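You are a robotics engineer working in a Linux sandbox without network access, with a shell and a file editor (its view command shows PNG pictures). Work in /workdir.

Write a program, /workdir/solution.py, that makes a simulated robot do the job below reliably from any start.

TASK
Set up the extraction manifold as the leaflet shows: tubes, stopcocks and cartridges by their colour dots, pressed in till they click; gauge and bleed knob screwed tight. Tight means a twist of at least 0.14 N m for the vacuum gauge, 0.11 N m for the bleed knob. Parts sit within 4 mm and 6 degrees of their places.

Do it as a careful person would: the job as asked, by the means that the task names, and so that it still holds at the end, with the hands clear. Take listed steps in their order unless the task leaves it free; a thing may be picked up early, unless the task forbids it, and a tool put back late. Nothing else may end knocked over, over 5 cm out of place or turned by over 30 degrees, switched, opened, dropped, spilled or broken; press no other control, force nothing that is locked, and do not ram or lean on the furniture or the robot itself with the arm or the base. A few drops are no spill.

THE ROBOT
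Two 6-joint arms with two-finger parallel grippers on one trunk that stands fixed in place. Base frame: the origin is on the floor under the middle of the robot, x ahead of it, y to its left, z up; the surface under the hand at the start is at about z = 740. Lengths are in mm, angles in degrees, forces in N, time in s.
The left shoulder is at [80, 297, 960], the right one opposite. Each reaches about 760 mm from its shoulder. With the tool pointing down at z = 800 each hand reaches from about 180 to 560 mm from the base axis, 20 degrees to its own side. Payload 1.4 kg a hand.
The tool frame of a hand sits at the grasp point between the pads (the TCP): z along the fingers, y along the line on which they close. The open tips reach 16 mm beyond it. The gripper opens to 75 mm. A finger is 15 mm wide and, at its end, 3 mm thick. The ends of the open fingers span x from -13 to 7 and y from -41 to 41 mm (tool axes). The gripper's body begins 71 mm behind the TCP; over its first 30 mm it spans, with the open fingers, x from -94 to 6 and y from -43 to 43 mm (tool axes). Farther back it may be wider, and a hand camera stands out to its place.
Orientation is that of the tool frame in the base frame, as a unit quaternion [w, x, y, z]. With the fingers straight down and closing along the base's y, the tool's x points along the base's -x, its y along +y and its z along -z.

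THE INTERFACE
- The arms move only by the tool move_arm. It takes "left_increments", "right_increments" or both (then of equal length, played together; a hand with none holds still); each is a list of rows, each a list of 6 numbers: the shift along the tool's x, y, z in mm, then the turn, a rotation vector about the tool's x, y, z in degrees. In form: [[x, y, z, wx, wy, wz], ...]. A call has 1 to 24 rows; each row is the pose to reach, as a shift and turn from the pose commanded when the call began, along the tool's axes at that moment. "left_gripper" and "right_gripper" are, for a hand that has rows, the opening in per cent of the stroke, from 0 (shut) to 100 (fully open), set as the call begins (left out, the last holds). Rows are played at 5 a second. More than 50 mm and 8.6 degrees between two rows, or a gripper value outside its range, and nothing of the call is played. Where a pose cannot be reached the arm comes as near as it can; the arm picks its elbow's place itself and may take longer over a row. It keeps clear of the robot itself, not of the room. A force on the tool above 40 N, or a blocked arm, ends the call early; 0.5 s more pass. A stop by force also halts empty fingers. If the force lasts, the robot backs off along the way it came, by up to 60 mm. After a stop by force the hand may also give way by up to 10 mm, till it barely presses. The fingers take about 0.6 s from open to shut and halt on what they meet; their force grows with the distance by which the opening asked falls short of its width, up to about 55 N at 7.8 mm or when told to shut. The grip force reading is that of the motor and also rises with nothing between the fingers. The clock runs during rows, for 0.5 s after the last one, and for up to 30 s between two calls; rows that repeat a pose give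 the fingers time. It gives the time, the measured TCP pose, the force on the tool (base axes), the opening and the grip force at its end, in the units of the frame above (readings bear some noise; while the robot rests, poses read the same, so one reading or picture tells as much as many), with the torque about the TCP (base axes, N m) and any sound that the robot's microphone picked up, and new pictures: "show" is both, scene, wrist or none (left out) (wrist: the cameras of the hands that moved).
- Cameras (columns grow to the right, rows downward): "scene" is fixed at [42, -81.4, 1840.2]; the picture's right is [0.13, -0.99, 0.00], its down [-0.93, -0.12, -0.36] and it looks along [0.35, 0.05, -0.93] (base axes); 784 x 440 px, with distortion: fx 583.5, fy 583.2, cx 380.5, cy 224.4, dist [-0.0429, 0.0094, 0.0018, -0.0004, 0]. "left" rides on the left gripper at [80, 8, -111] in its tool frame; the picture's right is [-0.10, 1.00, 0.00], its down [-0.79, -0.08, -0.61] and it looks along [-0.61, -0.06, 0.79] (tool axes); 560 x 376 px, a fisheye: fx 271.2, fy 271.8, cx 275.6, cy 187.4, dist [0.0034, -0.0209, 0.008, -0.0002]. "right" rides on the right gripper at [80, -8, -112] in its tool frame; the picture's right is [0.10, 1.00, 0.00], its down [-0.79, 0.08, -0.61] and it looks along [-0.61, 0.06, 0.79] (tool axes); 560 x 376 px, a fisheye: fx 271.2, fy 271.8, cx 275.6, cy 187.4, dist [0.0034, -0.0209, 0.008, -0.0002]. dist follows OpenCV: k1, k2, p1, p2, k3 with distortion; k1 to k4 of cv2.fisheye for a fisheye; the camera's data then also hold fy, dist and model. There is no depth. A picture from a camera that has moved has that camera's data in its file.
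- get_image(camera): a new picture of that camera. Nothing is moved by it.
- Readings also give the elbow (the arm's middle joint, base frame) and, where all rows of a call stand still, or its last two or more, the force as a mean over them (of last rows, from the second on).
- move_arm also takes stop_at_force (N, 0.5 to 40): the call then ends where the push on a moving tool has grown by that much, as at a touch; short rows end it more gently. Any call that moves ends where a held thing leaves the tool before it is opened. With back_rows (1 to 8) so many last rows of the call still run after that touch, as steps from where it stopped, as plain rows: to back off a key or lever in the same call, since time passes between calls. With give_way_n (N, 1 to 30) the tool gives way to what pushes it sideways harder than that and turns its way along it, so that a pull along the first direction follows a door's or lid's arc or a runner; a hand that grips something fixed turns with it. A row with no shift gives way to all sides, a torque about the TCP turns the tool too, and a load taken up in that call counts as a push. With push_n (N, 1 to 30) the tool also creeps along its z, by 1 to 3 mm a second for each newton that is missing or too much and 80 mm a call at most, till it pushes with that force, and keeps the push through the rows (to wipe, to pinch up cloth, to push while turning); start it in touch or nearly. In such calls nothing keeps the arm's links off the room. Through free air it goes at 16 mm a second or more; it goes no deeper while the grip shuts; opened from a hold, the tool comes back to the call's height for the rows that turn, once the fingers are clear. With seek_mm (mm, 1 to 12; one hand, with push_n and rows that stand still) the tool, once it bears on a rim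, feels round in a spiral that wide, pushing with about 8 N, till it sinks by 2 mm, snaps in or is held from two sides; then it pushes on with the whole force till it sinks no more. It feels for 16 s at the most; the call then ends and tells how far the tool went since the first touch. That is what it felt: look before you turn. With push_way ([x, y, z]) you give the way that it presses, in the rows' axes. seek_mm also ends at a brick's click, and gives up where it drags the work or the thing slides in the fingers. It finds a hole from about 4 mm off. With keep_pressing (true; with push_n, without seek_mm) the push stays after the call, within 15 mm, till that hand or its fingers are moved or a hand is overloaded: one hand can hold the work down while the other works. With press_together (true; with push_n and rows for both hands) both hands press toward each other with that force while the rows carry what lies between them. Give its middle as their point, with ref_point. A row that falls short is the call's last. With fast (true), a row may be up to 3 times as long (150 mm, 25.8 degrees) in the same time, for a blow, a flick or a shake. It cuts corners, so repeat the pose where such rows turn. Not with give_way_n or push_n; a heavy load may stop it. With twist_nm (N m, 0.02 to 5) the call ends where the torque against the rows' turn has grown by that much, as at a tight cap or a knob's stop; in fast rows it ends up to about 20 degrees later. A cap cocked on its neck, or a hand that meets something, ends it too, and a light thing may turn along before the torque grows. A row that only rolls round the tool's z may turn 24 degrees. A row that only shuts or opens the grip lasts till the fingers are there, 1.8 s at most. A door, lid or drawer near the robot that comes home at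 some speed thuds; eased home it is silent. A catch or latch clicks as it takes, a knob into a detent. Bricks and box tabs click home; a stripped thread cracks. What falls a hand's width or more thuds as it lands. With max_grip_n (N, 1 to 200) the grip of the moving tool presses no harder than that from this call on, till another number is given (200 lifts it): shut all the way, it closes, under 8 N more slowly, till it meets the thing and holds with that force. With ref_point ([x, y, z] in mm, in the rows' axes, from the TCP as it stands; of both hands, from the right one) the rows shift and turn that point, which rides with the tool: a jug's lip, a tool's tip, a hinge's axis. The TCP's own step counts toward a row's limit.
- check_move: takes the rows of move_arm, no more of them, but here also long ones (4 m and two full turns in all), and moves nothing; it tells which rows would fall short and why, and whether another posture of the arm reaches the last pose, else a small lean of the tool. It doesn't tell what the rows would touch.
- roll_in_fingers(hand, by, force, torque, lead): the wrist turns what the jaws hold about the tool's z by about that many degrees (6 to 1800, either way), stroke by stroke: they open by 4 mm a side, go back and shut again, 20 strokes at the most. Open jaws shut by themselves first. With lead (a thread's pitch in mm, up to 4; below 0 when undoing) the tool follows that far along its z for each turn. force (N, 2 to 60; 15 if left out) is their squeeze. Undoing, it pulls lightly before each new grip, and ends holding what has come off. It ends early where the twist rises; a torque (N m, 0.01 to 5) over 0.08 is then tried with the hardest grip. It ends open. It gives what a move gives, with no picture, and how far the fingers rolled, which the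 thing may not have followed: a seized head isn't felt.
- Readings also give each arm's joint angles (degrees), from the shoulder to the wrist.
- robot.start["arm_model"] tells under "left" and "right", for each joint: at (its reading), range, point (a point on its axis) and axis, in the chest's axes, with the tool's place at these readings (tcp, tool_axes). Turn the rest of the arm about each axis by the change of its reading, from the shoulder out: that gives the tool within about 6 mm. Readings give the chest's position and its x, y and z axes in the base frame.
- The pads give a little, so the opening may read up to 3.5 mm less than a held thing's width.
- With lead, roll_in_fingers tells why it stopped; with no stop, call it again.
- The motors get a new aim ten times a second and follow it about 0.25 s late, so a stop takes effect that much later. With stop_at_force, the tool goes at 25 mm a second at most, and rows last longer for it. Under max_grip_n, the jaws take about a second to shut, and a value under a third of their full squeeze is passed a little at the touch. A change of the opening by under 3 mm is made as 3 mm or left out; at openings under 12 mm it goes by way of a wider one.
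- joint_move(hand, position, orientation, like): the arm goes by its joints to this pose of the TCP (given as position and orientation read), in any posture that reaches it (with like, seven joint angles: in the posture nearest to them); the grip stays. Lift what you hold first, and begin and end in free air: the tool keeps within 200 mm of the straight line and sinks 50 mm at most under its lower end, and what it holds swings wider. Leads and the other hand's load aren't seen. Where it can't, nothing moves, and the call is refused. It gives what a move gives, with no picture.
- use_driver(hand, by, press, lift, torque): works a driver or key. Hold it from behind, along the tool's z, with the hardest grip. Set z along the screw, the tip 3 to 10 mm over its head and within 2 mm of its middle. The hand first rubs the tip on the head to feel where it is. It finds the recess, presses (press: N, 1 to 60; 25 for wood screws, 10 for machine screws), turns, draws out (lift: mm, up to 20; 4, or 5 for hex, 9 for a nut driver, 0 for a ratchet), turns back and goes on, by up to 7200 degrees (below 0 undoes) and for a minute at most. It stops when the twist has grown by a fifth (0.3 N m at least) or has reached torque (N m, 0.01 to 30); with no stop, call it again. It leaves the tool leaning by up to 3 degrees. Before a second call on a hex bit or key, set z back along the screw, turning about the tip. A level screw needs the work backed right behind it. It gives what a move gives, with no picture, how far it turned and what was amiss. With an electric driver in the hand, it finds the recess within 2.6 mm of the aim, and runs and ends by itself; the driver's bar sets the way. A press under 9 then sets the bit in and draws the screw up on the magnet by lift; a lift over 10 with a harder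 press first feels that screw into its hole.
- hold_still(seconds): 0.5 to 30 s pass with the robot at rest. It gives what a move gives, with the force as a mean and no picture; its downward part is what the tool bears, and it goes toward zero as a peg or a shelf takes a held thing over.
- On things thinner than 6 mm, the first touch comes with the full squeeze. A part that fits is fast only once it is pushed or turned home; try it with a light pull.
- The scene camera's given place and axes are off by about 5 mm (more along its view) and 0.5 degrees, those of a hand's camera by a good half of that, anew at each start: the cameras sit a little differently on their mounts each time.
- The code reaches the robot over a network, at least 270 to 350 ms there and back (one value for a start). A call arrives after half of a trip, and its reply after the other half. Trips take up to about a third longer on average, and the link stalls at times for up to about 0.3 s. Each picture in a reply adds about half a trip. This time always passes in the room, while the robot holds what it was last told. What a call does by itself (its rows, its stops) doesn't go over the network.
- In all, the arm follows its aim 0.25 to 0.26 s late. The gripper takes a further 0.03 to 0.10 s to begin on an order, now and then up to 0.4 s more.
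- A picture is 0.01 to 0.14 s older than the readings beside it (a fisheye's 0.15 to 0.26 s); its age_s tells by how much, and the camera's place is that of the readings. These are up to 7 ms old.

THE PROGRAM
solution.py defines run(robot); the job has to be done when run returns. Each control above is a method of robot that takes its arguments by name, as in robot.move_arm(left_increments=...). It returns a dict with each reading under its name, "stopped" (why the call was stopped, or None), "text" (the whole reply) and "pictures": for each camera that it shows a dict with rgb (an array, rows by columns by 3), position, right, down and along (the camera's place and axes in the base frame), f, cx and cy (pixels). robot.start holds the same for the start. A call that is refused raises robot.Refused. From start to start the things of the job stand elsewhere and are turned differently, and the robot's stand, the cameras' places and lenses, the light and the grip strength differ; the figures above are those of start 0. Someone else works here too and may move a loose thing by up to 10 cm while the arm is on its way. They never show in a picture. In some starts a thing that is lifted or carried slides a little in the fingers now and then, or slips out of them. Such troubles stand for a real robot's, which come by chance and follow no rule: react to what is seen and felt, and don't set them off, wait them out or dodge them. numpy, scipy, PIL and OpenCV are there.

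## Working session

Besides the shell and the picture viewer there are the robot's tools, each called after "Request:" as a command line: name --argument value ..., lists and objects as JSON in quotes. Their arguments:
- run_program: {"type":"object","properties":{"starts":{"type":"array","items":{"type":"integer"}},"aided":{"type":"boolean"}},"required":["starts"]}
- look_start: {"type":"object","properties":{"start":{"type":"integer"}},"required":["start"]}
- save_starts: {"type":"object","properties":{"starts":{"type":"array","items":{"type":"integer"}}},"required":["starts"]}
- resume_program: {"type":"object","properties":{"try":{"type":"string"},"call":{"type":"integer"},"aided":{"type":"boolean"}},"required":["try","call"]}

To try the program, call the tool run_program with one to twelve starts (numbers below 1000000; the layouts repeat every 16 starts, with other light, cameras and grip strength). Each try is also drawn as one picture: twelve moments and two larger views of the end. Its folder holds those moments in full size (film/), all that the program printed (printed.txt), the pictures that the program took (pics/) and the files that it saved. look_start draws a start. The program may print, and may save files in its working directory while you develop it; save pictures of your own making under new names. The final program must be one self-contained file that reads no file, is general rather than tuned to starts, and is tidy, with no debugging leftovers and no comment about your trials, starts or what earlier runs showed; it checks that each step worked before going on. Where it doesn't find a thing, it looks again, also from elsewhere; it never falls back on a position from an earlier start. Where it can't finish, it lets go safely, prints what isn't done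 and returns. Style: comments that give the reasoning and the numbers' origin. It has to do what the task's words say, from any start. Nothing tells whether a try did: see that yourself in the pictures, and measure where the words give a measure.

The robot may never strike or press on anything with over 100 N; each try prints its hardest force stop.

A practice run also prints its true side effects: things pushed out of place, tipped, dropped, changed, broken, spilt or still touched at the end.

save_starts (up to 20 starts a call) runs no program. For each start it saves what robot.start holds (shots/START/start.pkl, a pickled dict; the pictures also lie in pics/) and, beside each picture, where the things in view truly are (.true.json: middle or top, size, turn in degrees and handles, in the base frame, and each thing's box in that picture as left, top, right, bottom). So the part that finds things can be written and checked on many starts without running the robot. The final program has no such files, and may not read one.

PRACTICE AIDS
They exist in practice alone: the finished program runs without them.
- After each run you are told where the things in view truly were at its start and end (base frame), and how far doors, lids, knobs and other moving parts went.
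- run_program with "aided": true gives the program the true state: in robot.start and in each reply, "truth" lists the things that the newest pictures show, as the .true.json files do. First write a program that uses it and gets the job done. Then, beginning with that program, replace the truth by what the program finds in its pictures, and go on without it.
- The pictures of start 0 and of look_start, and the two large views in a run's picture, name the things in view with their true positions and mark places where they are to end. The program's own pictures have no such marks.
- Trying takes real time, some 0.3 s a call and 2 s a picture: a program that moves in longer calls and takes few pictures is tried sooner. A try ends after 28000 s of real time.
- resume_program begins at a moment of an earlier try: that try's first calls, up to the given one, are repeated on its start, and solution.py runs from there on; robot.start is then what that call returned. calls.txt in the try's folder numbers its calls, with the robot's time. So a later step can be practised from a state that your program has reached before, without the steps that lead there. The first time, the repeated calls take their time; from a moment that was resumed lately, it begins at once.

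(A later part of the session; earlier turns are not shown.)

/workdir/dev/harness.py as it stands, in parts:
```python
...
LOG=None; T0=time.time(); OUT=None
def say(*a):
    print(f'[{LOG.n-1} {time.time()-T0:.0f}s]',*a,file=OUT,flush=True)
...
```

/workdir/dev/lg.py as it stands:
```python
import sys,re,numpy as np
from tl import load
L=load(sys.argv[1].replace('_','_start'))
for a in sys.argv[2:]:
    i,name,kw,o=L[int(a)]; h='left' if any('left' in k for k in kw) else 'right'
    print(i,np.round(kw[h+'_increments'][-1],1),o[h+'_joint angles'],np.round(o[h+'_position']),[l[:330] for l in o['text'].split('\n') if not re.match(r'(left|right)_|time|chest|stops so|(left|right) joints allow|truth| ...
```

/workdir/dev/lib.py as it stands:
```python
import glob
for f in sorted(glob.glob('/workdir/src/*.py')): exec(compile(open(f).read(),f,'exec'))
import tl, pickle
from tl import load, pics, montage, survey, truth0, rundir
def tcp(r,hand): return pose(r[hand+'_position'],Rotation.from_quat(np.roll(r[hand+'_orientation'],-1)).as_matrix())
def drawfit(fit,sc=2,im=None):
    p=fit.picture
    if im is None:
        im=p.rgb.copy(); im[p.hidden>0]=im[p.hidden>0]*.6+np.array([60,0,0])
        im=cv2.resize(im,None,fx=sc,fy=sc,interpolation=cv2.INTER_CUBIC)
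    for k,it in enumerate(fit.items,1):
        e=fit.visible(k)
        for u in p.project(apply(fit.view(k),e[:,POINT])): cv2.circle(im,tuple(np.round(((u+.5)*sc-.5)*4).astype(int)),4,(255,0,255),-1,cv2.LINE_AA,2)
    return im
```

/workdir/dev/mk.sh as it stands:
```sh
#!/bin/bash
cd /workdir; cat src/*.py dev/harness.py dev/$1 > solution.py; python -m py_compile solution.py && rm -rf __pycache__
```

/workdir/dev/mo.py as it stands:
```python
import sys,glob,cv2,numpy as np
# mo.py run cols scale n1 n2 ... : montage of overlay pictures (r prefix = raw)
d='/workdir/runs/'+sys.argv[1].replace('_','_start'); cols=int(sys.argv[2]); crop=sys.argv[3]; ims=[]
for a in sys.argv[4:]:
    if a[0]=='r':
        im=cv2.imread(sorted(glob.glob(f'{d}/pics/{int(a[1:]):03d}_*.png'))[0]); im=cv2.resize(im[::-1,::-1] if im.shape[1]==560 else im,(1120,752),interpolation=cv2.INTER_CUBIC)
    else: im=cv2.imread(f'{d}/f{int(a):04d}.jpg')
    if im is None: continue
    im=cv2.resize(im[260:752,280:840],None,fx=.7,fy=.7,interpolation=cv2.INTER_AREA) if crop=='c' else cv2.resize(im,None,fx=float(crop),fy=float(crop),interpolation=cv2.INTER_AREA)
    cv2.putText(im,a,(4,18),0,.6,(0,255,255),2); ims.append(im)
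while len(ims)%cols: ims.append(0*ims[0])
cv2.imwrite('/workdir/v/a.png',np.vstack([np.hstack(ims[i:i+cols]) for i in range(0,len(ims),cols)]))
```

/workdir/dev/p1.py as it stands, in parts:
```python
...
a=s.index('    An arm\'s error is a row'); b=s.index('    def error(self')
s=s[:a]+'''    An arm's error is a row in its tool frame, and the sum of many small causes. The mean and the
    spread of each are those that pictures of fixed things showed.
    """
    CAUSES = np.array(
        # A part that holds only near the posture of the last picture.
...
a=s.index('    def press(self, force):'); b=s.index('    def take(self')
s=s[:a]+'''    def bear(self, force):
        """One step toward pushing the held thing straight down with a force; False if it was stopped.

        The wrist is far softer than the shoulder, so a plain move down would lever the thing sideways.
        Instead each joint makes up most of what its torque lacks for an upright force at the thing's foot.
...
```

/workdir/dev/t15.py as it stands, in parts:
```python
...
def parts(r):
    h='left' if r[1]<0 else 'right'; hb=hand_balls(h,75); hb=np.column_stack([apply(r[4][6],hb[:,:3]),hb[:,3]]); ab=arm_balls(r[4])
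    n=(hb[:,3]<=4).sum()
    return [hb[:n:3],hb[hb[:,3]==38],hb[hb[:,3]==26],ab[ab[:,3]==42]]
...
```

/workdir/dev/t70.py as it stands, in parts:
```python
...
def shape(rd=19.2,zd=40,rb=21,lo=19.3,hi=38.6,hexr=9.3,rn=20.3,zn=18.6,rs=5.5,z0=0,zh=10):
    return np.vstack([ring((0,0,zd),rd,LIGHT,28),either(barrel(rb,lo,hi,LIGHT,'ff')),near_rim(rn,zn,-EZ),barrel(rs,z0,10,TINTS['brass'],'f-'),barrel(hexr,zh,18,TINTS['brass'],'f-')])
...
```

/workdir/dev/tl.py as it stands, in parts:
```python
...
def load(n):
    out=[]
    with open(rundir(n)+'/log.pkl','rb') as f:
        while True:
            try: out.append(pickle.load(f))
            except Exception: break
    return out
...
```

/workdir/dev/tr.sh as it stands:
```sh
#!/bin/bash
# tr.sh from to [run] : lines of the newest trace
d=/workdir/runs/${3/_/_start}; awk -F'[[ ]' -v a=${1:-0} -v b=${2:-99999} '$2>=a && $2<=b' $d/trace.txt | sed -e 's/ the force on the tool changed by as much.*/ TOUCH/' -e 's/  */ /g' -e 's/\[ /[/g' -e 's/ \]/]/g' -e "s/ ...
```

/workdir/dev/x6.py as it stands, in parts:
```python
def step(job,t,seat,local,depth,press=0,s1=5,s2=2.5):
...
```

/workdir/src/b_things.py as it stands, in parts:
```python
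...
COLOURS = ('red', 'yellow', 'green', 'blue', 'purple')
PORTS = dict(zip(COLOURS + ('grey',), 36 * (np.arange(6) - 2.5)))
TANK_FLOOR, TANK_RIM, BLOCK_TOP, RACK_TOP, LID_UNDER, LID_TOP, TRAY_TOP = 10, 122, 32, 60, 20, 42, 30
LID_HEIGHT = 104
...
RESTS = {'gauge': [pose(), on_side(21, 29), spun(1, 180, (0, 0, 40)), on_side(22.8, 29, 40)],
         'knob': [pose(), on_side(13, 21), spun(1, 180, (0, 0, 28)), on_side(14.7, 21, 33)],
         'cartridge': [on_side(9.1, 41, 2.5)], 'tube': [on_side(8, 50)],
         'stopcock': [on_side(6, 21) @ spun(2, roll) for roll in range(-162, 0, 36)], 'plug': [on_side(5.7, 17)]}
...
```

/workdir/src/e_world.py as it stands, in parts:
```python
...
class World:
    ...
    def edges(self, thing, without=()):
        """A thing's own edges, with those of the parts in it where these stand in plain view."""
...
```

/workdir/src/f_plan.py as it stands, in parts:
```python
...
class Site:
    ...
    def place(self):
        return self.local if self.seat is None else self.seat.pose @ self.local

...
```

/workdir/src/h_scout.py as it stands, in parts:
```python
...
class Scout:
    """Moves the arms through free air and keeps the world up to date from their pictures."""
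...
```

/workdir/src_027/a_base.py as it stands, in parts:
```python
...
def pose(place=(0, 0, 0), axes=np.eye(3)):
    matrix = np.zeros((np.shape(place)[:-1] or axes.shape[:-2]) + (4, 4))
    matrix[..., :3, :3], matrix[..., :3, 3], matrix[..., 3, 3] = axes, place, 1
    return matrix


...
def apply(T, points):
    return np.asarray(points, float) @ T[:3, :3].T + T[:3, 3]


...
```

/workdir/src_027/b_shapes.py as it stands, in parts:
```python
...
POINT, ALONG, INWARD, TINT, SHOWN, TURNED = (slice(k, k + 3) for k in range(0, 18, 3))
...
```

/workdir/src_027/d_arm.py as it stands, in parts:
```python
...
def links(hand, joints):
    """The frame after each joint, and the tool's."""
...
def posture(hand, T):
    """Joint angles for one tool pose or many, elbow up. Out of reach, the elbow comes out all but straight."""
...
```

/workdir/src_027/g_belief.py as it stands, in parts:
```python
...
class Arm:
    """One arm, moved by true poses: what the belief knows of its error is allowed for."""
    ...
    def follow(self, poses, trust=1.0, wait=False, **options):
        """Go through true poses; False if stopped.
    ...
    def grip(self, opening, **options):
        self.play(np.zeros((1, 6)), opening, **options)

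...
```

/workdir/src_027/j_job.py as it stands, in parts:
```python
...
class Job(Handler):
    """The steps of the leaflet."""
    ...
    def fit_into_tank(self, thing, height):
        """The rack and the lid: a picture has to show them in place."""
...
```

```bash
cd /workdir/dev; grep -ci -E "not done|trouble|fail|impasse|error" o1.txt o2.txt; cat o1.txt o2.txt | awk '{print $1, substr($0,length($0)-110)}'; cat dry.py; cat md.py
```

```text
o1.txt:0
o2.txt:0
0 3l z196 0s> car:l40h45 <2l z196 0s> car:l35h45 <2l z196 1s> car:l35h45 <1l z196 0s> | [32s 354 calls 2162 rows]
1 3l z221 1s> car:r25h45 <3l z196 1s> car:l25h45 <2l z196 0s> car:l25h45 <1l z196 0s> | [31s 405 calls 2638 rows]
2 2l z196 1s> car:l45h45 <3l z196 1s> car:l40h45 <2l z221 1s> car:l35h45 <1l z196 0s> | [30s 364 calls 2293 rows]
3 3l z196 1s> car:l50h45 <2l z196 0s> car:l45h45 <2l z196 0s> car:l45h45 <1l z196 0s> | [34s 396 calls 2403 rows]
4 2l z196 0s> car:l35h45 <2l z196 1s> car:l35h45 <2l z196 1s> car:l35h45 <1l z196 0s> | [36s 394 calls 2453 rows]
5 2l z196 0s> car:l35h45 <2l z196 0s> car:l35h45 <2l z196 0s> car:l35h45 <2l z196 0s> | [34s 387 calls 2485 rows]
6 3l z196 0s> car:l55h45 <3l z196 1s> car:l45h45 <2l z196 1s> car:l45h45 <2l z196 0s> | [30s 385 calls 2393 rows]
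7 2l z221 1s> car:l35h45 <2l z196 0s> car:r20h45 <2l z221 1s> car:l35h45 <2l z196 0s> | [30s 398 calls 2738 rows]
8 2l z221 1s> car:l60h45 <3l z196 1s> car:l55h45 <2l z196 1s> car:l50h45 <2l z196 0s> | [36s 389 calls 2479 rows]
9 2l z196 0s> car:l50h45 <2l z196 0s> car:l40h45 <2l z196 1s> car:l40h45 <1l z196 0s> | [25s 360 calls 2199 rows]
10 2l z196 0s> car:l45h45 <2l z196 1s> car:l55h45 <2l z196 1s> car:l40h45 <1l z196 0s> | [35s 374 calls 2244 rows]
11 3l z196 1s> car:l45h45 <2l z196 0s> car:l45h45 <2l z196 1s> car:l40h45 <1l z196 0s> | [35s 402 calls 2472 rows]
12 3l z196 0s> car:l45h45 <3l z196 1s> car:l40h45 <2l z196 1s> car:l35h45 <2l z196 0s> | [32s 399 calls 2556 rows]
13 2l z196 0s> car:l35h45 <2l z196 0s> car:l25h45 <2l z196 1s> car:l25h45 <1l z196 0s> | [30s 353 calls 2119 rows]
14 2l z196 0s> car:l45h45 <2l z196 0s> car:l40h45 <2l z196 1s> car:l35h45 <1l z196 0s> | [34s 390 calls 2512 rows]
15 3l z221 1s> car:r15h45 <3l z196 0s> car:r15h45 <2l z221 0s> car:r20h45 <2l z196 0s> | [30s 374 calls 2454 rows]
# offline dry run of the planner with a fake robot
from t10 import full
from lib import *
import sys,time,copy,traceback
np.set_printoptions(precision=0,suppress=True)
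def world_of(s):
    o=full(s); w=World()
    for a,b in zip(w.things,o.things):
        a.paint(b.colour); a.pose=b.pose.copy()
        if b.seat is not None: a.seat=w.tray; a.depth=770-a.pose[2,3]
    if s==15: w.stand.pose=pose((0,-60,0))@w.stand.pose
    w.stocked=True; w.mark_borders(); return w
class FA(Arm):
    def __init__(s,hand,belief):
        s.hand,s.belief=hand,belief; s.load=s.hold=s.grasp=None; s.refuge=0; s.heard=''; s.gap=75; s.joints=PARKED.astype(float); s.read=s.aim=links(hand,s.joints)[6]; s.torque=np.zeros(3); s.n=0; s.rows=0; s.lag=0.
        s.mount=pose((80,0,-111))
    def play(s,rows,opening=None,**o):
        s.aim=s.aim@from_row(np.array(rows[-1],float)); s.sense(s.aim); s.n+=1; s.rows+=len(rows)
        if leeway(s.joints).min()<-1: OUT.append(f'LIMIT{leeway(s.joints).min():.0f}')
        if opening is not None: s.gap=opening or WIDTH[0]
        s.heard+='snap'; return True
    def view(s): return None
    def press(s,f): s.heard+='snap'
WIDTH=[0]; OUT=[]
class Dry(Job):
    def __init__(s,n):
        s.world=world_of(n); s.belief=Belief(s.world); s.arms={h:FA(h,s.belief) for h in HANDS}; s.reasons={}
    def survey(s): pass
    def match(s,*a): return None,s.world.things
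    def confirm(s,*a): pass
    def click_home(s,arm,site): arm.line(raised(arm.place(),-3)); arm.load.done=True; return True
    def seize(s,arm,site,n):
        t=site.table; WIDTH[0]=t.width[n]; s.c=site.best(arm.hand,t.key[n])[0]
        OUT.append(f"{site.thing.kind[:3]}:{arm.hand[0]}{t.lean[n]:.0f}"+(f"t{t.tilt[n]:.0f}" if t.tilt[n] else '')+(f"h{t.height[n]:.0f}" if site.thing.kind in('cartridge','gauge','knob') else ''))
        Job.seize(s,arm,site,n)
    def put(s,arm,site):
        c=site.spin_for(arm.hand,arm.hold,arm.span)[0]+s.c
        OUT[-1]+=(f"({c:.0f})" if c>14 else '')+('' if site.seat in(s.world.tank,s.world.lid) or (site.seat is s.world.rack and abs(site.local[0,3]-PORTS[site.thing.colour])<1) else '>'+(site.seat.kind if site.seat else f'bench{site.at[:2,3]}^{site.at[2,2]:.0f}'))
        Job.put(s,arm,site)
    def lower(s,arm,T,step): arm.line(raised(T,4) if arm.load else T,step)
    def screw(s,t):
        w=s.world; hole=pose((*VALVE_HOLES[t.kind],BLOCK_TOP-THREADS[t.kind][1]))
        h,f,a=best_stroke(Site(w,t,w.tank,hole)); OUT.append(f'screw:{h[0]}{a}@{np.degrees(np.arcsin(-f[2,0])):.0f}'); t.done=True; t.pose=w.tank.pose@hole
    def fetch(s,site): WIDTH[0]=30; OUT.append('fetch'); Job.fetch(s,site); t=site.thing; t.pose=spun(2,heading(t.pose[:,2]),t.pose[:3,3]*(1,1,0)+BENCH*EZ)@RESTS[t.kind][np.random.randint(len(RESTS[t.kind]))]
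    def relocate(s,t,sites=()): t.astray=False
    def attempt(s,step,things):
        r=Job.attempt(s,step,things); OUT.append('|'); return r
_bd=best_drag
def best_drag(w,site):
    r=_bd(w,site); OUT.append('drag:'+(f"{r[0][0]}{'hook' if r[2] else 'pinch'}x{r[1][0,3]:.0f}L{np.degrees(np.arcsin(-r[1][2,0])):.0f}t{np.degrees(np.arcsin(r[1][2,1])):.0f}{r[3][:2]}" if r else 'NONE')); return r
import lib; lib.best_drag=best_drag
_fw=find_way
WAYS=[]
def find_way(hand,start,end,gap,solids,opening=None,load=None,harm=None):
    t=time.time(); w=_fw(hand,start,end,gap,solids,opening,load,harm)
    if harm:
        P=np.array([links(hand,a+(b-a)*s)[6] for a,b in zip(w,w[1:]) for s in np.linspace(0,1,15)]); z=np.array([apply(T,load[:,:3])[:,2].min()-BENCH for T in P]); WAYS.append((P,z))
        if VERB: OUT.append(f'<{len(w)-1}l z{z.max():.0f} {time.time()-t:.0f}s>')
    return w
VERB=1; lib.find_way=find_way
_ti=Trouble.__init__
def ti(s,m): OUT.append(f'!{m}!'); Exception.__init__(s,m)
Trouble.__init__=ti
if __name__=='__main__':
  for n in map(int,sys.argv[1:]):
    OUT.clear(); t0=time.time(); j=Dry(n)
    try: j.assemble(); j.finish()
    except Exception: traceback.print_exc()
    print(n,' '.join(OUT)[:1500],f"[{time.time()-t0:.0f}s {sum(a.n for a in j.arms.values())} calls {sum(a.rows for a in j.arms.values())} rows]",flush=True)
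# md.py kind reps [layouts]: dry planner on things dropped along their carry
from dry import *
import dry, mc
dry.VERB=0
def case(n,kind,rep):
    rng=np.random.default_rng(100*n+rep); j=Dry(n); w=j.world; T=w.tank.pose
    mc.stage(j,kind if kind in('gauge','knob','tube') else 'lid')
    order=[w.plug]+[t for k in('stopcock','cartridge') for t in sorted(w.parts[k],key=lambda t:-PORTS[t.colour])]
    t=getattr(w,kind) if kind not in TRAY_ROWS else w.parts[kind][rng.integers(5)]
    if t in order:
        w.lid.pose=raised(T,LID_HEIGHT); w.lid.done=True
        for o in order[:order.index(t)]: o.pose=w.lid.pose@pose((PORTS[o.colour or 'grey'],0,62 if o.kind=='cartridge' else 35)); o.seat=w.lid; o.done=True
    if kind=='tube':
        for o in w.parts['tube']:
            if PORTS[o.colour]>PORTS[t.colour]: o.pose=w.rack.pose@pose((PORTS[o.colour],0,4)); o.seat=w.rack; o.done=True
    goal=apply(T,(*VALVE_HOLES[kind],0) if kind in VALVE_HOLES else (PORTS[t.colour or 'grey'],0,0))
    others=Solids([s for o in w.placed([t]) for s in o.solids()]); large=Solids([s for o in w.placed([w.leaflet]) if o.kind not in RESTS for s in o.solids(clear=False)])
    for _ in range(300):
        p=(t.pose[:3,3]+(goal-t.pose[:3,3])*rng.uniform(.2,1)+rng.normal(0,55,3) if not MOVE else t.pose[:3,3]+turn(2,rng.uniform(0,360))@EX*rng.uniform(50,100)); p[2]=large.top(p[None])[0]
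        R=RESTS[kind][rng.integers(len(RESTS[kind]))]; P=spun(2,rng.uniform(0,360),p)@R; pts=skin(t.solids(raised(P,3)))[:,:3]
        if MOVE and (p[2]>BENCH or (np.abs(apply(inverse(T),p)[:2])<(118,45)).all()): continue
        if others.distance(pts,10).min()>.5 and pts[:,0].min()>178: break
    t.pose=P; t.seat=None; t.depth=0 if p[2]==BENCH else w.sunk(t); return j,t,p
MOVE=sys.argv[1][0]=='+'
if __name__=='__main__':
  kind=sys.argv[1].strip('+'); bad=tot=0
  for n in list(map(int,sys.argv[3:])) or range(16):
    for rep in range(int(sys.argv[2])):
        j,t,p=case(n,kind,rep); w=j.world; OUT.clear(); t0=time.time(); h=heading(t.pose[:,2]); up=t.pose[2,2]; loc=apply(inverse(w.tank.pose),p)
        try: (j.fit_valve if kind in VALVE_HOLES else j.fit_tube if kind=='tube' else j.fit_on_lid)(t); ok=True
        except (Trouble,AssertionError): ok=False
        tot+=1; bad+=not ok
        print('ok ' if ok else 'BAD',n,rep,p,'tank',loc[:2],f'h{h:.0f}^{up:.1f}',' '.join(OUT)[-130:],f'{time.time()-t0:.0f}s',flush=True)
  print('SUM',kind,bad,tot)
```

```bash
cd /workdir/dev; cat ov.sh st.sh; ls ../runs | tail -30; ./ov.sh 027_77 | tail -50 | cut -c1-170
```

```text
#!/bin/bash
# ov.sh run [pattern]
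grep -E "${2:-TROUBLE|>> (drag|relocate)}" /workdir/runs/${1/_/_start}/trace.txt | sed -e 's/  */ /g' -e 's/\[ /[/g' -e 's/ [0-9]*s\]/]/' | cut -c1-${W:-150}
#!/bin/bash
# st.sh from to run : compact move lines (at, F, T, gap)
W=400 ./tr.sh $1 $2 $3 | sed -E -e 's/ [0-9]+s\]/]/' -e 's/ d \[[^]]*\] err/ e/' -e 's/max_grip_n/G/; s/stop_at_force/S/; s/open: /o/' -e 's/stopped in row [0-9]+ \([a-z]+ hand\)://' -e 's/ sp \[[^]]*\]//' | cut -c1-${W:-150}
024_start41
024_start42
024_start43
024_start46
024_start5
025_start38
026_start48
026_start49
026_start50
026_start51
026_start52
026_start53
026_start54
026_start56
026_start58
026_start60
026_start61
026_start62
027_start64
027_start65
027_start66
027_start67
027_start68
027_start70
027_start71
027_start72
027_start73
027_start75
027_start77
027_start79
[328] >> relocate purple cartridge
[331] TROUBLE the purple cartridge was not seen where it had been
[470] TROUBLE the green stopcock slipped out
[470] >> relocate green stopcock
[541] TROUBLE the green stopcock is not quite where it seemed
[559] >> relocate green stopcock
[572] >> relocate green stopcock
[588] >> relocate green stopcock
[601] >> relocate green stopcock
[616] >> relocate green stopcock
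[632] >> relocate green stopcock
[647] >> relocate green stopcock
[660] TROUBLE gave up on the green stopcock: the green stopcock is not quite where it seemed
[721] >> relocate green stopcock
[727] >> relocate green stopcock
[731] TROUBLE the green stopcock was not seen where it had been
[742] >> relocate green stopcock
[755] >> relocate green stopcock
[770] >> relocate green stopcock
[794] >> relocate green stopcock
[809] >> relocate green stopcock
[824] >> relocate green stopcock
[837] >> relocate green stopcock
[850] >> relocate green stopcock
[866] TROUBLE gave up on the green stopcock: the green stopcock was not seen where it had been
[866] >> relocate green stopcock
[879] >> relocate green stopcock
[894] >> relocate green stopcock
[909] >> relocate green stopcock
[924] >> relocate green stopcock
[940] >> relocate green stopcock
[955] >> relocate green stopcock
[970] >> relocate green stopcock
[983] >> relocate green stopcock
[998] >> relocate green stopcock
[1012] TROUBLE gave up on the green stopcock: it takes too many stops
[1071] TROUBLE the green cartridge has no stopcock to go on
[1130] TROUBLE the green cartridge has no stopcock to go on
[1130] TROUBLE the green cartridge has no stopcock to go on
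```

```bash
cd /workdir/dev; ./ov.sh 027_77 CHECKPOINT | sed -n 10,22p; cat x10.py; ls x*.py
```

```text
[304] CHECKPOINT fit_tube red tube
[352] CHECKPOINT fit_into_tank lid
[376] CHECKPOINT fit_on_lid plug
[405] CHECKPOINT fit_on_lid purple stopcock
[432] CHECKPOINT fit_on_lid blue stopcock
[460] CHECKPOINT fit_on_lid green stopcock
[660] CHECKPOINT fit_on_lid yellow stopcock
[692] CHECKPOINT fit_on_lid red stopcock
[721] CHECKPOINT fit_on_lid green stopcock
[866] CHECKPOINT fit_on_lid green stopcock
[1012] CHECKPOINT fit_on_lid purple cartridge
[1041] CHECKPOINT fit_on_lid blue cartridge
[1071] CHECKPOINT fit_on_lid green cartridge
MAXT=8; MAXS=3600
def torques(arm,force,torque):
    R=arm.read[:3,:3].T
    return np.r_[np.degrees(R@force)/1000,R@torque]@joint_slopes(arm.hand,arm.joints)
def bear(arm,force,gain=0.8):
    lever=arm.read[:3,:3]@arm.hold[:3,3]/1000
    miss=torques(arm,arm.force-force*EZ,arm.torque-np.cross(lever,force*EZ))
    aim=links(arm.hand,posture(arm.hand,arm.aim)+np.clip(gain*np.degrees(miss/np.array([400,400,350,20,10,10])),-6,6))[6]
    row=to_row(inverse(arm.aim)@aim); row/=max(1,np.linalg.norm(row[3:])/8.4)
    arm.play([row]*2)
def show(self,arm,site,f):
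    with np.printoptions(precision=2):
        say('PRESS',f,'dq',posture(arm.hand,arm.aim)-posture(arm.hand,arm.read),'tau',-torques(arm,arm.force,arm.torque),'off',_off(self,arm,site),'F',arm.force,'rot',to_row(inverse(self.T0)@arm.read)[3:],arm.heard[:8].strip())
def click_home(self,arm,site,trusting):
    if site.thing.kind!='cartridge': return _ch(self,arm,site,trusting)
    arm.heard=''; self.T0=arm.read; aim0=arm.aim; show(self,arm,site,0)
    for f in (4,6,8,10,12,14,16,18,20,22,24,26,28,28):
        bear(arm,f); show(self,arm,site,f); o=_off(self,arm,site)
        if np.hypot(*o[:2])>12 or o[2]<-10 or 'blocked' in arm.text: break
    for f in (20,12,6,2,0,0):
        if f<arm.force[2]+3: bear(arm,f); show(self,arm,site,f)
    self.match(arm.view()); self.offset(arm,site)
    arm.load.done='snap' in arm.heard
    return arm.load.done
_ch=Handler.click_home; Handler.click_home=click_home
def body(job):
    w=job.world; by=lambda k,c:[t for t in w.parts[k] if t.colour==c][0]
    job.attempt(lambda lid: job.fit_into_tank(lid,LID_HEIGHT),[w.lid])
    job.attempt(job.fit_on_lid,[by('stopcock',c) for c in ('blue','green','yellow')])
    job.attempt(job.fit_on_lid,[by('cartridge',c) for c in ('blue','green','yellow')])
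Job.finish=lambda s:None
x1.py
x10.py
x2.py
x3.py
x4.py
x5.py
x6.py
x7.py
x8.py
x9.py
```

```bash
cd /workdir/dev; ls ../runs/027_start79 | grep -v -E '^f[0-9]|^s[0-9]' ; ./ov.sh 027_79 'TROUBLE|>> (drag|relocate|seize)|found' | head -30; cat ../runs/027_start79/printed.txt | tail -5; python - <<'E'
import json,glob
for f in sorted(glob.glob('/workdir/shots/15/pics/*.true.json'))[:3]:
    for t in json.load(open(f)) if isinstance(json.load(open(f)),list) else json.load(open(f)).get('things',[]):
        if any(k in t['name'] for k in('knob','gauge','stand','chamber')): print(f[-25:],t)
E
```

```text
calls.txt
film
film.png
log.pkl
looks.pkl
pics
printed.txt
solution.py
trace.txt
[46] found rack in 4 131 1.0 [335.2 -426.4 740. ] [-0. -0. 1.] 96.6
[46] found tank in 6 152 1.0 [397.9 -177.8 740. ] [0. -0. 1.] -92.2
[46] found tray in 8 180 0.85 [287.4 132.5 740. ] [0. 0. 1.] -122.1
[46] found lid in 12 184 0.93 [521.4 -516.1 739.9] [0. -0. 1.] 86.9
[46] found leaflet in 20 70 0.97 [554.8 -85.7 739.8] [0. 0. 1.] -105.2
[48] found stand in 48 78 1.0 [211.9 -356.1 740. ] [-0. -0. 1.] -92.3
[54] found gauge in 54 60 0.87 [221.2 -67.4 740. ] [0. 0. 1.] -0.0
[56] found knob in 56 47 1.0 [230.6 -234.7 740. ] [0. -0. 1.] 0.0
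[60] found purple cartridge in 60 54 0.98 [449.1 347.9 747.3] [-0.8 0.6 0. ] 144.8
[63] found lid in 63 176 0.88 [523.4 -515.9 739.9] [0. -0. 1.] 87.1
[63] >> seize gauge@bench[221.8 -66.4 740. ] right lean0 tilt0 h30
[172] >> seize knob@bench[230.8 -234.7 740. ] left lean35 tilt0 h22
[179] TROUBLE the left arm falls short
[179] >> seize knob@bench[230.8 -234.7 740. ] left lean40 tilt0 h22
[181] >> relocate knob
[247] TROUBLE the knob is not to be seen
[247] >> relocate knob
[314] TROUBLE the knob is not to be seen
[314] >> relocate knob
[381] TROUBLE the knob is not to be seen
[381] >> relocate knob
[448] TROUBLE the knob is not to be seen
[448] >> relocate knob
[524] TROUBLE the knob is not to be seen
[524] >> relocate knob
[593] TROUBLE the knob is not to be seen
[593] >> relocate knob
[660] TROUBLE the knob is not to be seen
[660] >> relocate knob
[727] TROUBLE the knob is not to be seen
cut off by the harness
calls 1063 real 3390s cpu 122s troubles 15
```

```bash
cd /workdir/runs; ls 027_start79/film; ls 027_start73/film
```

```text
00_0s.png
01_57s.png
02_145s.png
03_235s.png
04_366s.png
05_563s.png
06_918s.png
07_1139s.png
08_1409s.png
09_1735s.png
10_2147s.png
11_2585s.png
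00_0s.png
01_36s.png
02_77s.png
03_152s.png
04_234s.png
05_332s.png
06_524s.png
07_723s.png
08_942s.png
09_1106s.png
10_1293s.png
11_1470s.png
```

View /workdir/runs/027_start79/film.png

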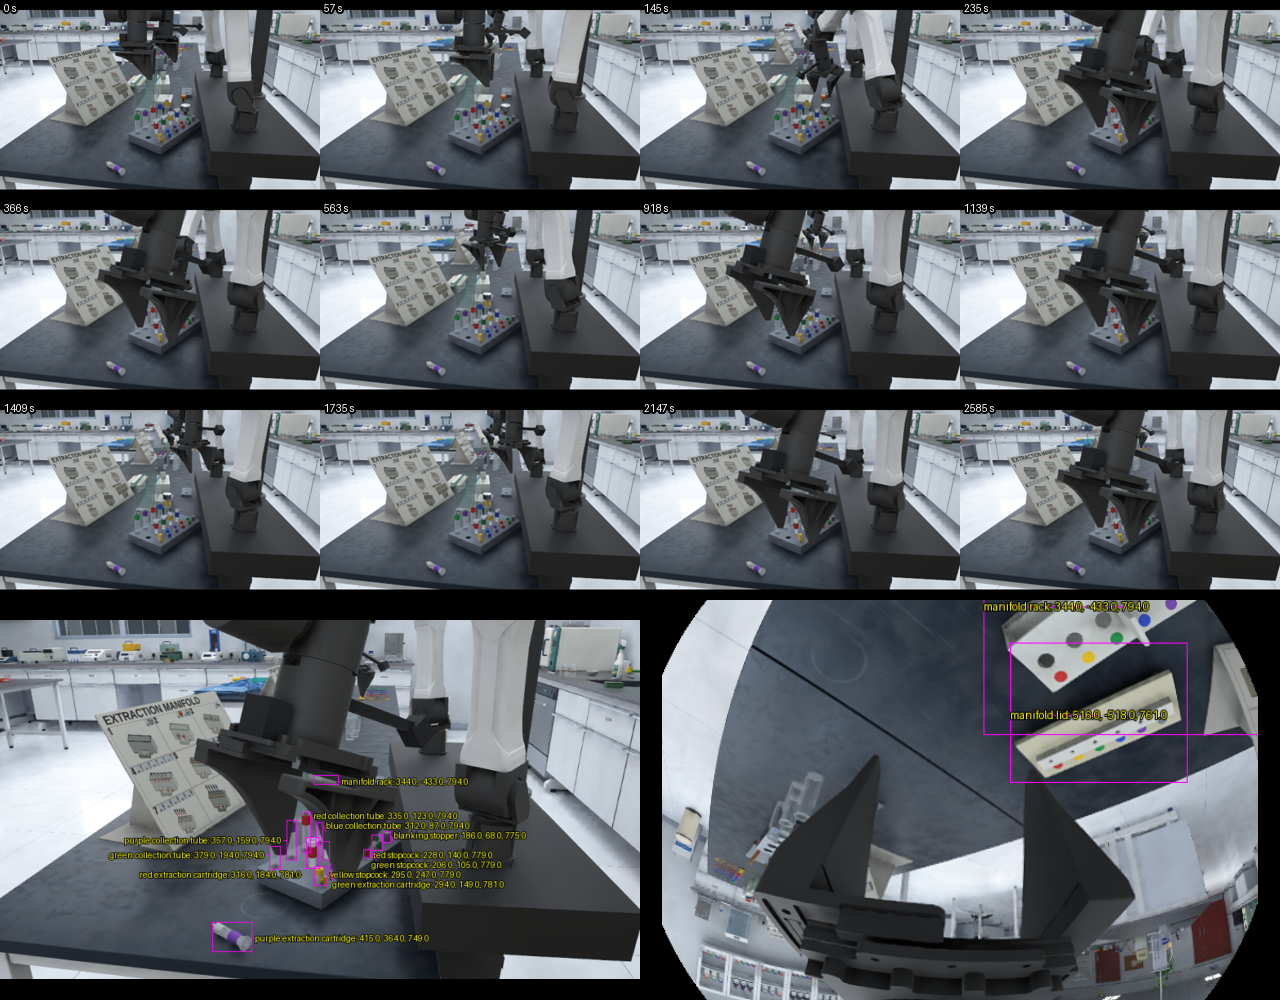

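```bash
cd /workdir/dev; W=190 ./st.sh 170 192 027_79
```

```text
[170] r 6 e [0.4 1.2 -0.1] 0.2 at [307.8 -141.7 798.1] F [1.5 0.6 -0.1] T [-4 4 0] gap 48.2 {o48.0}
[171] r 5 e [-0.7 -2.2 0.2] 0.3 at [307.2 -143.9 837.7] F [-0.4 -0.6 -0.8] T [1 0 1] gap 48.2 
[172] look r d [0.4 -0. 0.2 -0. 0. 0.1] tank:79/94 tray:346/76 stand:78/100
[172] CHECKPOINT fit_valve knob
[172] >> seize knob@bench[230.8 -234.7 740.] left lean35 tilt0 h22
[173] r 5 e [2. -1.6 -0.4] 0.2 at [309.5 -145.2 907.5] F [-0.3 -0.7 -1.] T [1 -4 -7] gap 48.2 
[174] r 23 e [0.7 -0.3 0.6] 0.4 at [356.2 -391.3 944.6] F [-2. 0.9 -0.7] T [1 -3 3] gap 48.2 
[175] r 19 e [1.7 -0.7 -0.6] 0.5 at [277.7 -558.1 976.1] F [0.2 0.7 -0.6] T [1 -4 3] gap 48.2 
[176] l 23 e [-2.8 1. 2.4] 0.4 at [498. 258.7 965.5] F [-2.1 0.6 -0.4] T [2 2 1] gap 75.0 
[177] l 23 e [-1.1 1.2 0.3] 0.2 at [239.4 -223.8 919.9] F [-0.9 3.7 0.1] T [1 -4 -2] gap 75.0 
[178] l 3 e [-1.1 0.7 -0.2] 0.2 at [229.7 -229.3 918.3] F [0.8 -0.3 -0.3] T [1 3 4] gap 75.0 
[179] TROUBLE the left arm falls short
[179] >> seize knob@bench[230.8 -234.7 740.] left lean40 tilt0 h22
[180] l 4 e [0.9 1.1 -3.4] 0.5 at [231.7 -228.4 794.7] F [0.3 -0.8 0.1] T [4 -1 4] gap 42.0 {o42.0}
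[181] look l d [-0.3 -0.7 0.9 0.4 0.2 -0.1] lid:20/100 tank:23/74 stand:59/98 leaflet:10/67
[181] >> relocate knob
[181] >> inspect knob [230.6 -234.8] missed 0
[182] l 10 e [0.4 0.8 -1.8] 0.4 at [230.9 -228.2 972.2] F [0.5 -1.5 0.3] T [-3 2 2] gap 42.0 
[183] l 8 e [0.8 -0.7 1.2] 0.3 at [215.9 -186.6 902.1] F [0.7 -0.4 0.9] T [2 -1 -6] gap 75.0 {o75.0}
[184] look l d [0. -0.2 -0.2 -0. -0.1 0.] tank:116/98 rack:52/78 stand:78/100 leaflet:26/72
[185] l 23 e [-0.8 1.3 1.8] 0.3 at [481.6 186.8 955.1] F [-2. 1.1 -0.7] T [-3 -1 0] gap 75.0 
[186] l 23 e [-0.3 -0.5 1.] 0.1 at [278.6 555.5 977.7] F [-0.4 0.7 -0.5] T [3 -1 2] gap 75.0 
[187] l 2 e [0.1 -0.2 1.9] 0.1 at [276.1 557.3 978.6] F [0.2 -0.7 -0.1] T [2 -1 5] gap 75.0 
[188] r 19 e [1.8 0.5 1.2] 0.2 at [232.5 -234.3 861.2] F [0.5 0.5 0.4] T [0 -2 1] gap 75.0 {o75.0}
[189] look r d [0.6 0.2 -0.3 0.1 0. -0.1] tank:91/97 stand:60/100 leaflet:23/79
[190] r 7 e [0.2 0.8 0.1] 0.1 at [232.1 -233.4 981.1] F [-0.4 0.4 -0.4] T [2 -1 0] gap 75.0 
[191] r 23 e [-0.5 -0.5 0.7] 0.2 at [228.8 -277.5 908.6] F [-0.8 1. -0.1] T [-1 -2 0] gap 75.0 
[192] r 10 e [-0.7 -1.2 0.4] 0.1 at [242.1 -267.9 889.4] F [0.7 0.1 0.5] T [1 -2 1] gap 75.0 
```

```bash
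cd /workdir/dev; python lg.py 027_79 179 | cut -c1-600; python - <<'E'
import cv2,numpy as np
d='/workdir/runs/027_start79/film/'
ims=[cv2.imread(d+f) for f in('00_0s.png','02_145s.png','05_563s.png','09_1735s.png')]
print(ims[0].shape)
h,w=ims[0].shape[:2]
c=[cv2.resize(i[int(.2*h):int(.7*h),int(.4*w):int(.75*w)],None,fx=2.5,fy=2.5,interpolation=cv2.INTER_CUBIC) for i in ims]
cv2.imwrite('/workdir/v/a.png',np.vstack([np.hstack(c[:2]),np.hstack(c[2:])]))
E
```

```text
179 [66.9  0.8 99.7  0.1  0.   0.1] [70.7, 50.7, 0.0, 71.8, 24.3, 77.1, -17.5] [ 222. -236.  824.] ["left hand out of reach, approached as far as the arm can: row 6 (row 6: the arm would meet the robot's body; short by 13.0 mm and 0.0 degrees)"]
(400, 640, 3)
```

View /workdir/v/a.png

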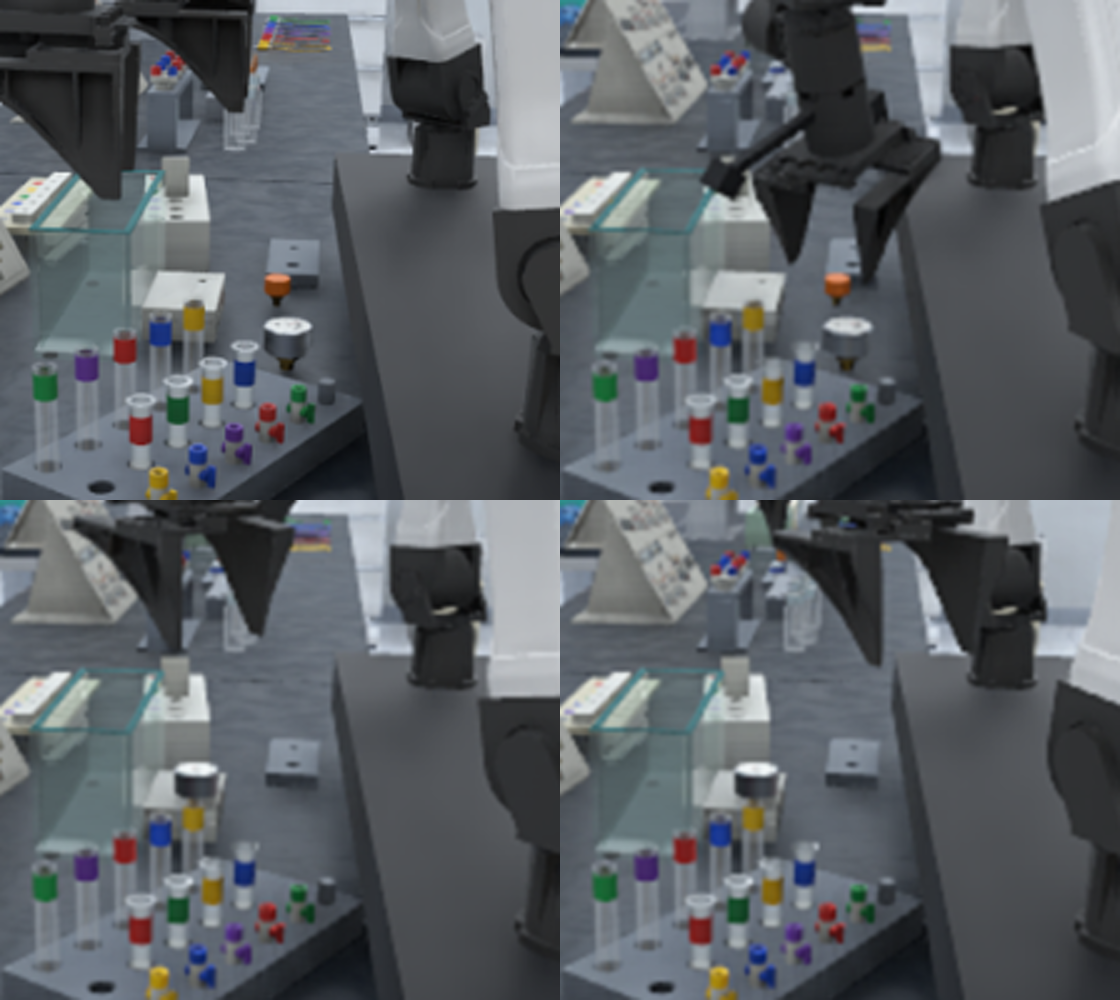

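```bash
cd /workdir/dev; python mo.py 027_79 2 0.5 172 181 184 189
```

```text
(no output)
```

View /workdir/v/a.png

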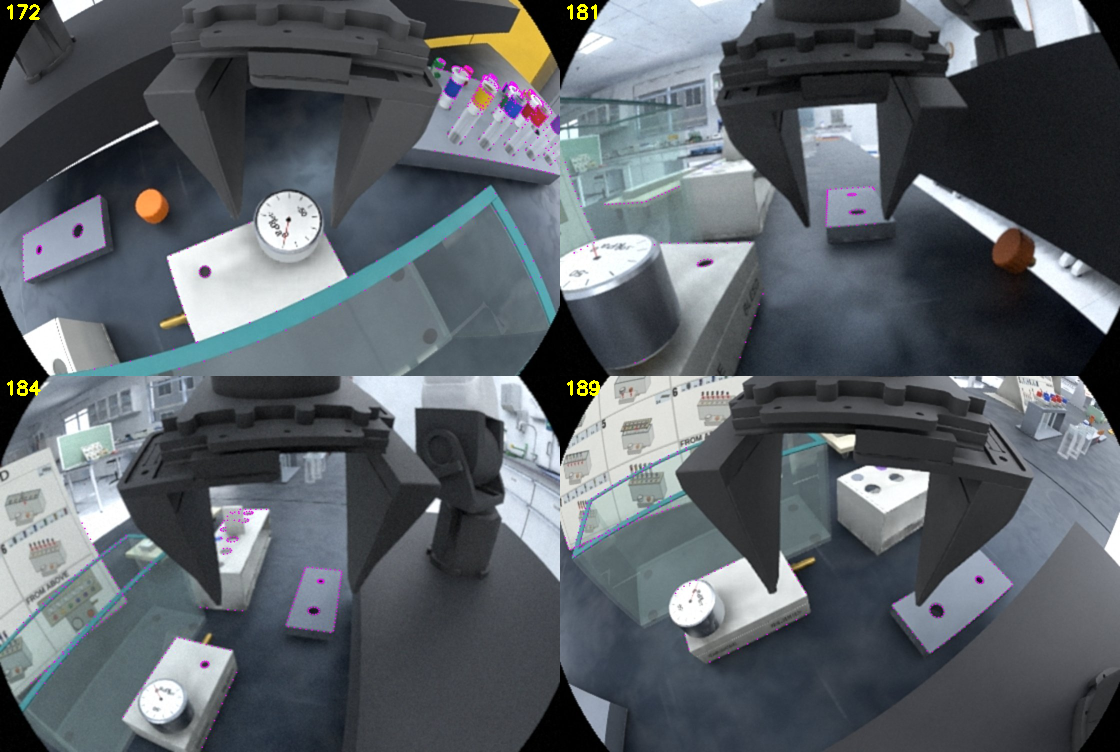

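```bash
cd /workdir/dev; export OMP_NUM_THREADS=1; (timeout 570 python md.py +gauge 5 > o1.txt 2>&1 &) ; timeout 570 python md.py +knob 5 > o2.txt 2>&1; sleep 5; for f in o1.txt o2.txt; do grep -c . $f; grep -c fetch $f; grep -E "BAD|SUM" $f | cut -c1-170; done
```

```text
81
10
BAD 3 0 [ 609. -168.  740.] tank [58. 78.] h91^-1.0 fetch !no hand gets at the gauge! 3s
BAD 9 4 [ 620. -107.  740.] tank [ 12. 101.] h81^0.6 fetch !no hand gets at the gauge! 4s
SUM gauge 2 80
81
10
BAD 4 3 [597. -70. 740.] tank [75. 90.] h-38^-1.0 fetch !no hand gets at the knob! 4s
BAD 7 1 [ 317. -187.  740.] tank [ 71. -95.] h-1^0.0 fetch !no hand gets at the knob! 3s
BAD 14 0 [580. -84. 740.] tank [ 6. 69.] h0^1.0 fetch !no hand gets at the knob! 5s
BAD 14 3 [ 599. -125.  740.] tank [49. 83.] h0^1.0 fetch !no hand gets at the knob! 5s
SUM knob 4 80
```

```bash
cd /workdir/dev; cat > x11.py <<'E'
# recovery drill: the program itself opens the fingers in mid-carry, once for each of a few parts
MAXT=30; MAXS=4500
DROP={}; RNG=[None]
_sw=Arm.swing
def swing(self,end,**o):
    t=self.load
    if t in DROP:
        start=posture(self.hand,self.place()); d=np.linalg.norm((links(self.hand,end)[6]-self.place())[:3,3])
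        if DROP[t]<d:
            share=DROP.pop(t)/d; _sw(self,start+(end-start)*share)
            say('DRILL drop',t.name,(self.place()@self.hold)[:3,3]); self.load=None
            self.follow([links(self.hand,start+(end-start)*min(1,share+k*6/d))[6] for k in (1,2,3)],opening=self.gap+8)
            self.load=t; self.grip(0)
        else: DROP[t]-=d
    return _sw(self,end,**o)
Arm.swing=swing
_rl=Scout.relocate
def relocate(self,thing,*a):
    try: return _rl(self,thing,*a)
    finally:
        key={'plug':'stopper'}.get(thing.kind,thing.kind)
        say('TRUTH',[{k:v for k,v in t.items() if k not in('box','handles')} for n,t in LOG.truth.items() if key in n and (thing.colour or '') in n and 'stand' not in n],'believed',apply(thing.pose,thing.edges[:,POINT].mean(0)))
Scout.relocate=relocate
def body(job):
    w=job.world; rng=np.random.default_rng(int(abs(w.tank.pose[0,3]))); 
    def drill(t):
        DROP[t]=rng.uniform(.1,1.05)*np.linalg.norm(apply(w.tank.pose,(PORTS[t.colour or 'grey'],0,160))-t.pose[:3,3]); return t
    def once(step,t):
        try: step(t)
        except Trouble as e: job.reasons[t]=e
        if t.kind in RESTS: print(t.name,t.done,job.reasons.get(t,''),'(no drop)'*(t in DROP),end='; ')
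    c=COLOURS[rng.integers(3)]; by=lambda k:[t for t in w.parts[k] if t.colour==c][0]
    once(lambda t: job.fit_into_tank(t,TANK_FLOOR),w.rack)
    once(job.fit_tube,drill(by('tube')))
    once(lambda t: job.fit_into_tank(t,LID_HEIGHT),w.lid)
    once(job.fit_on_lid,drill(by('stopcock')))
    once(job.fit_on_lid,drill(w.plug))
    once(job.fit_on_lid,drill(by('cartridge')))
Job.finish=lambda s:None
E
./mk.sh x11.py
```

```text
(no output)
```

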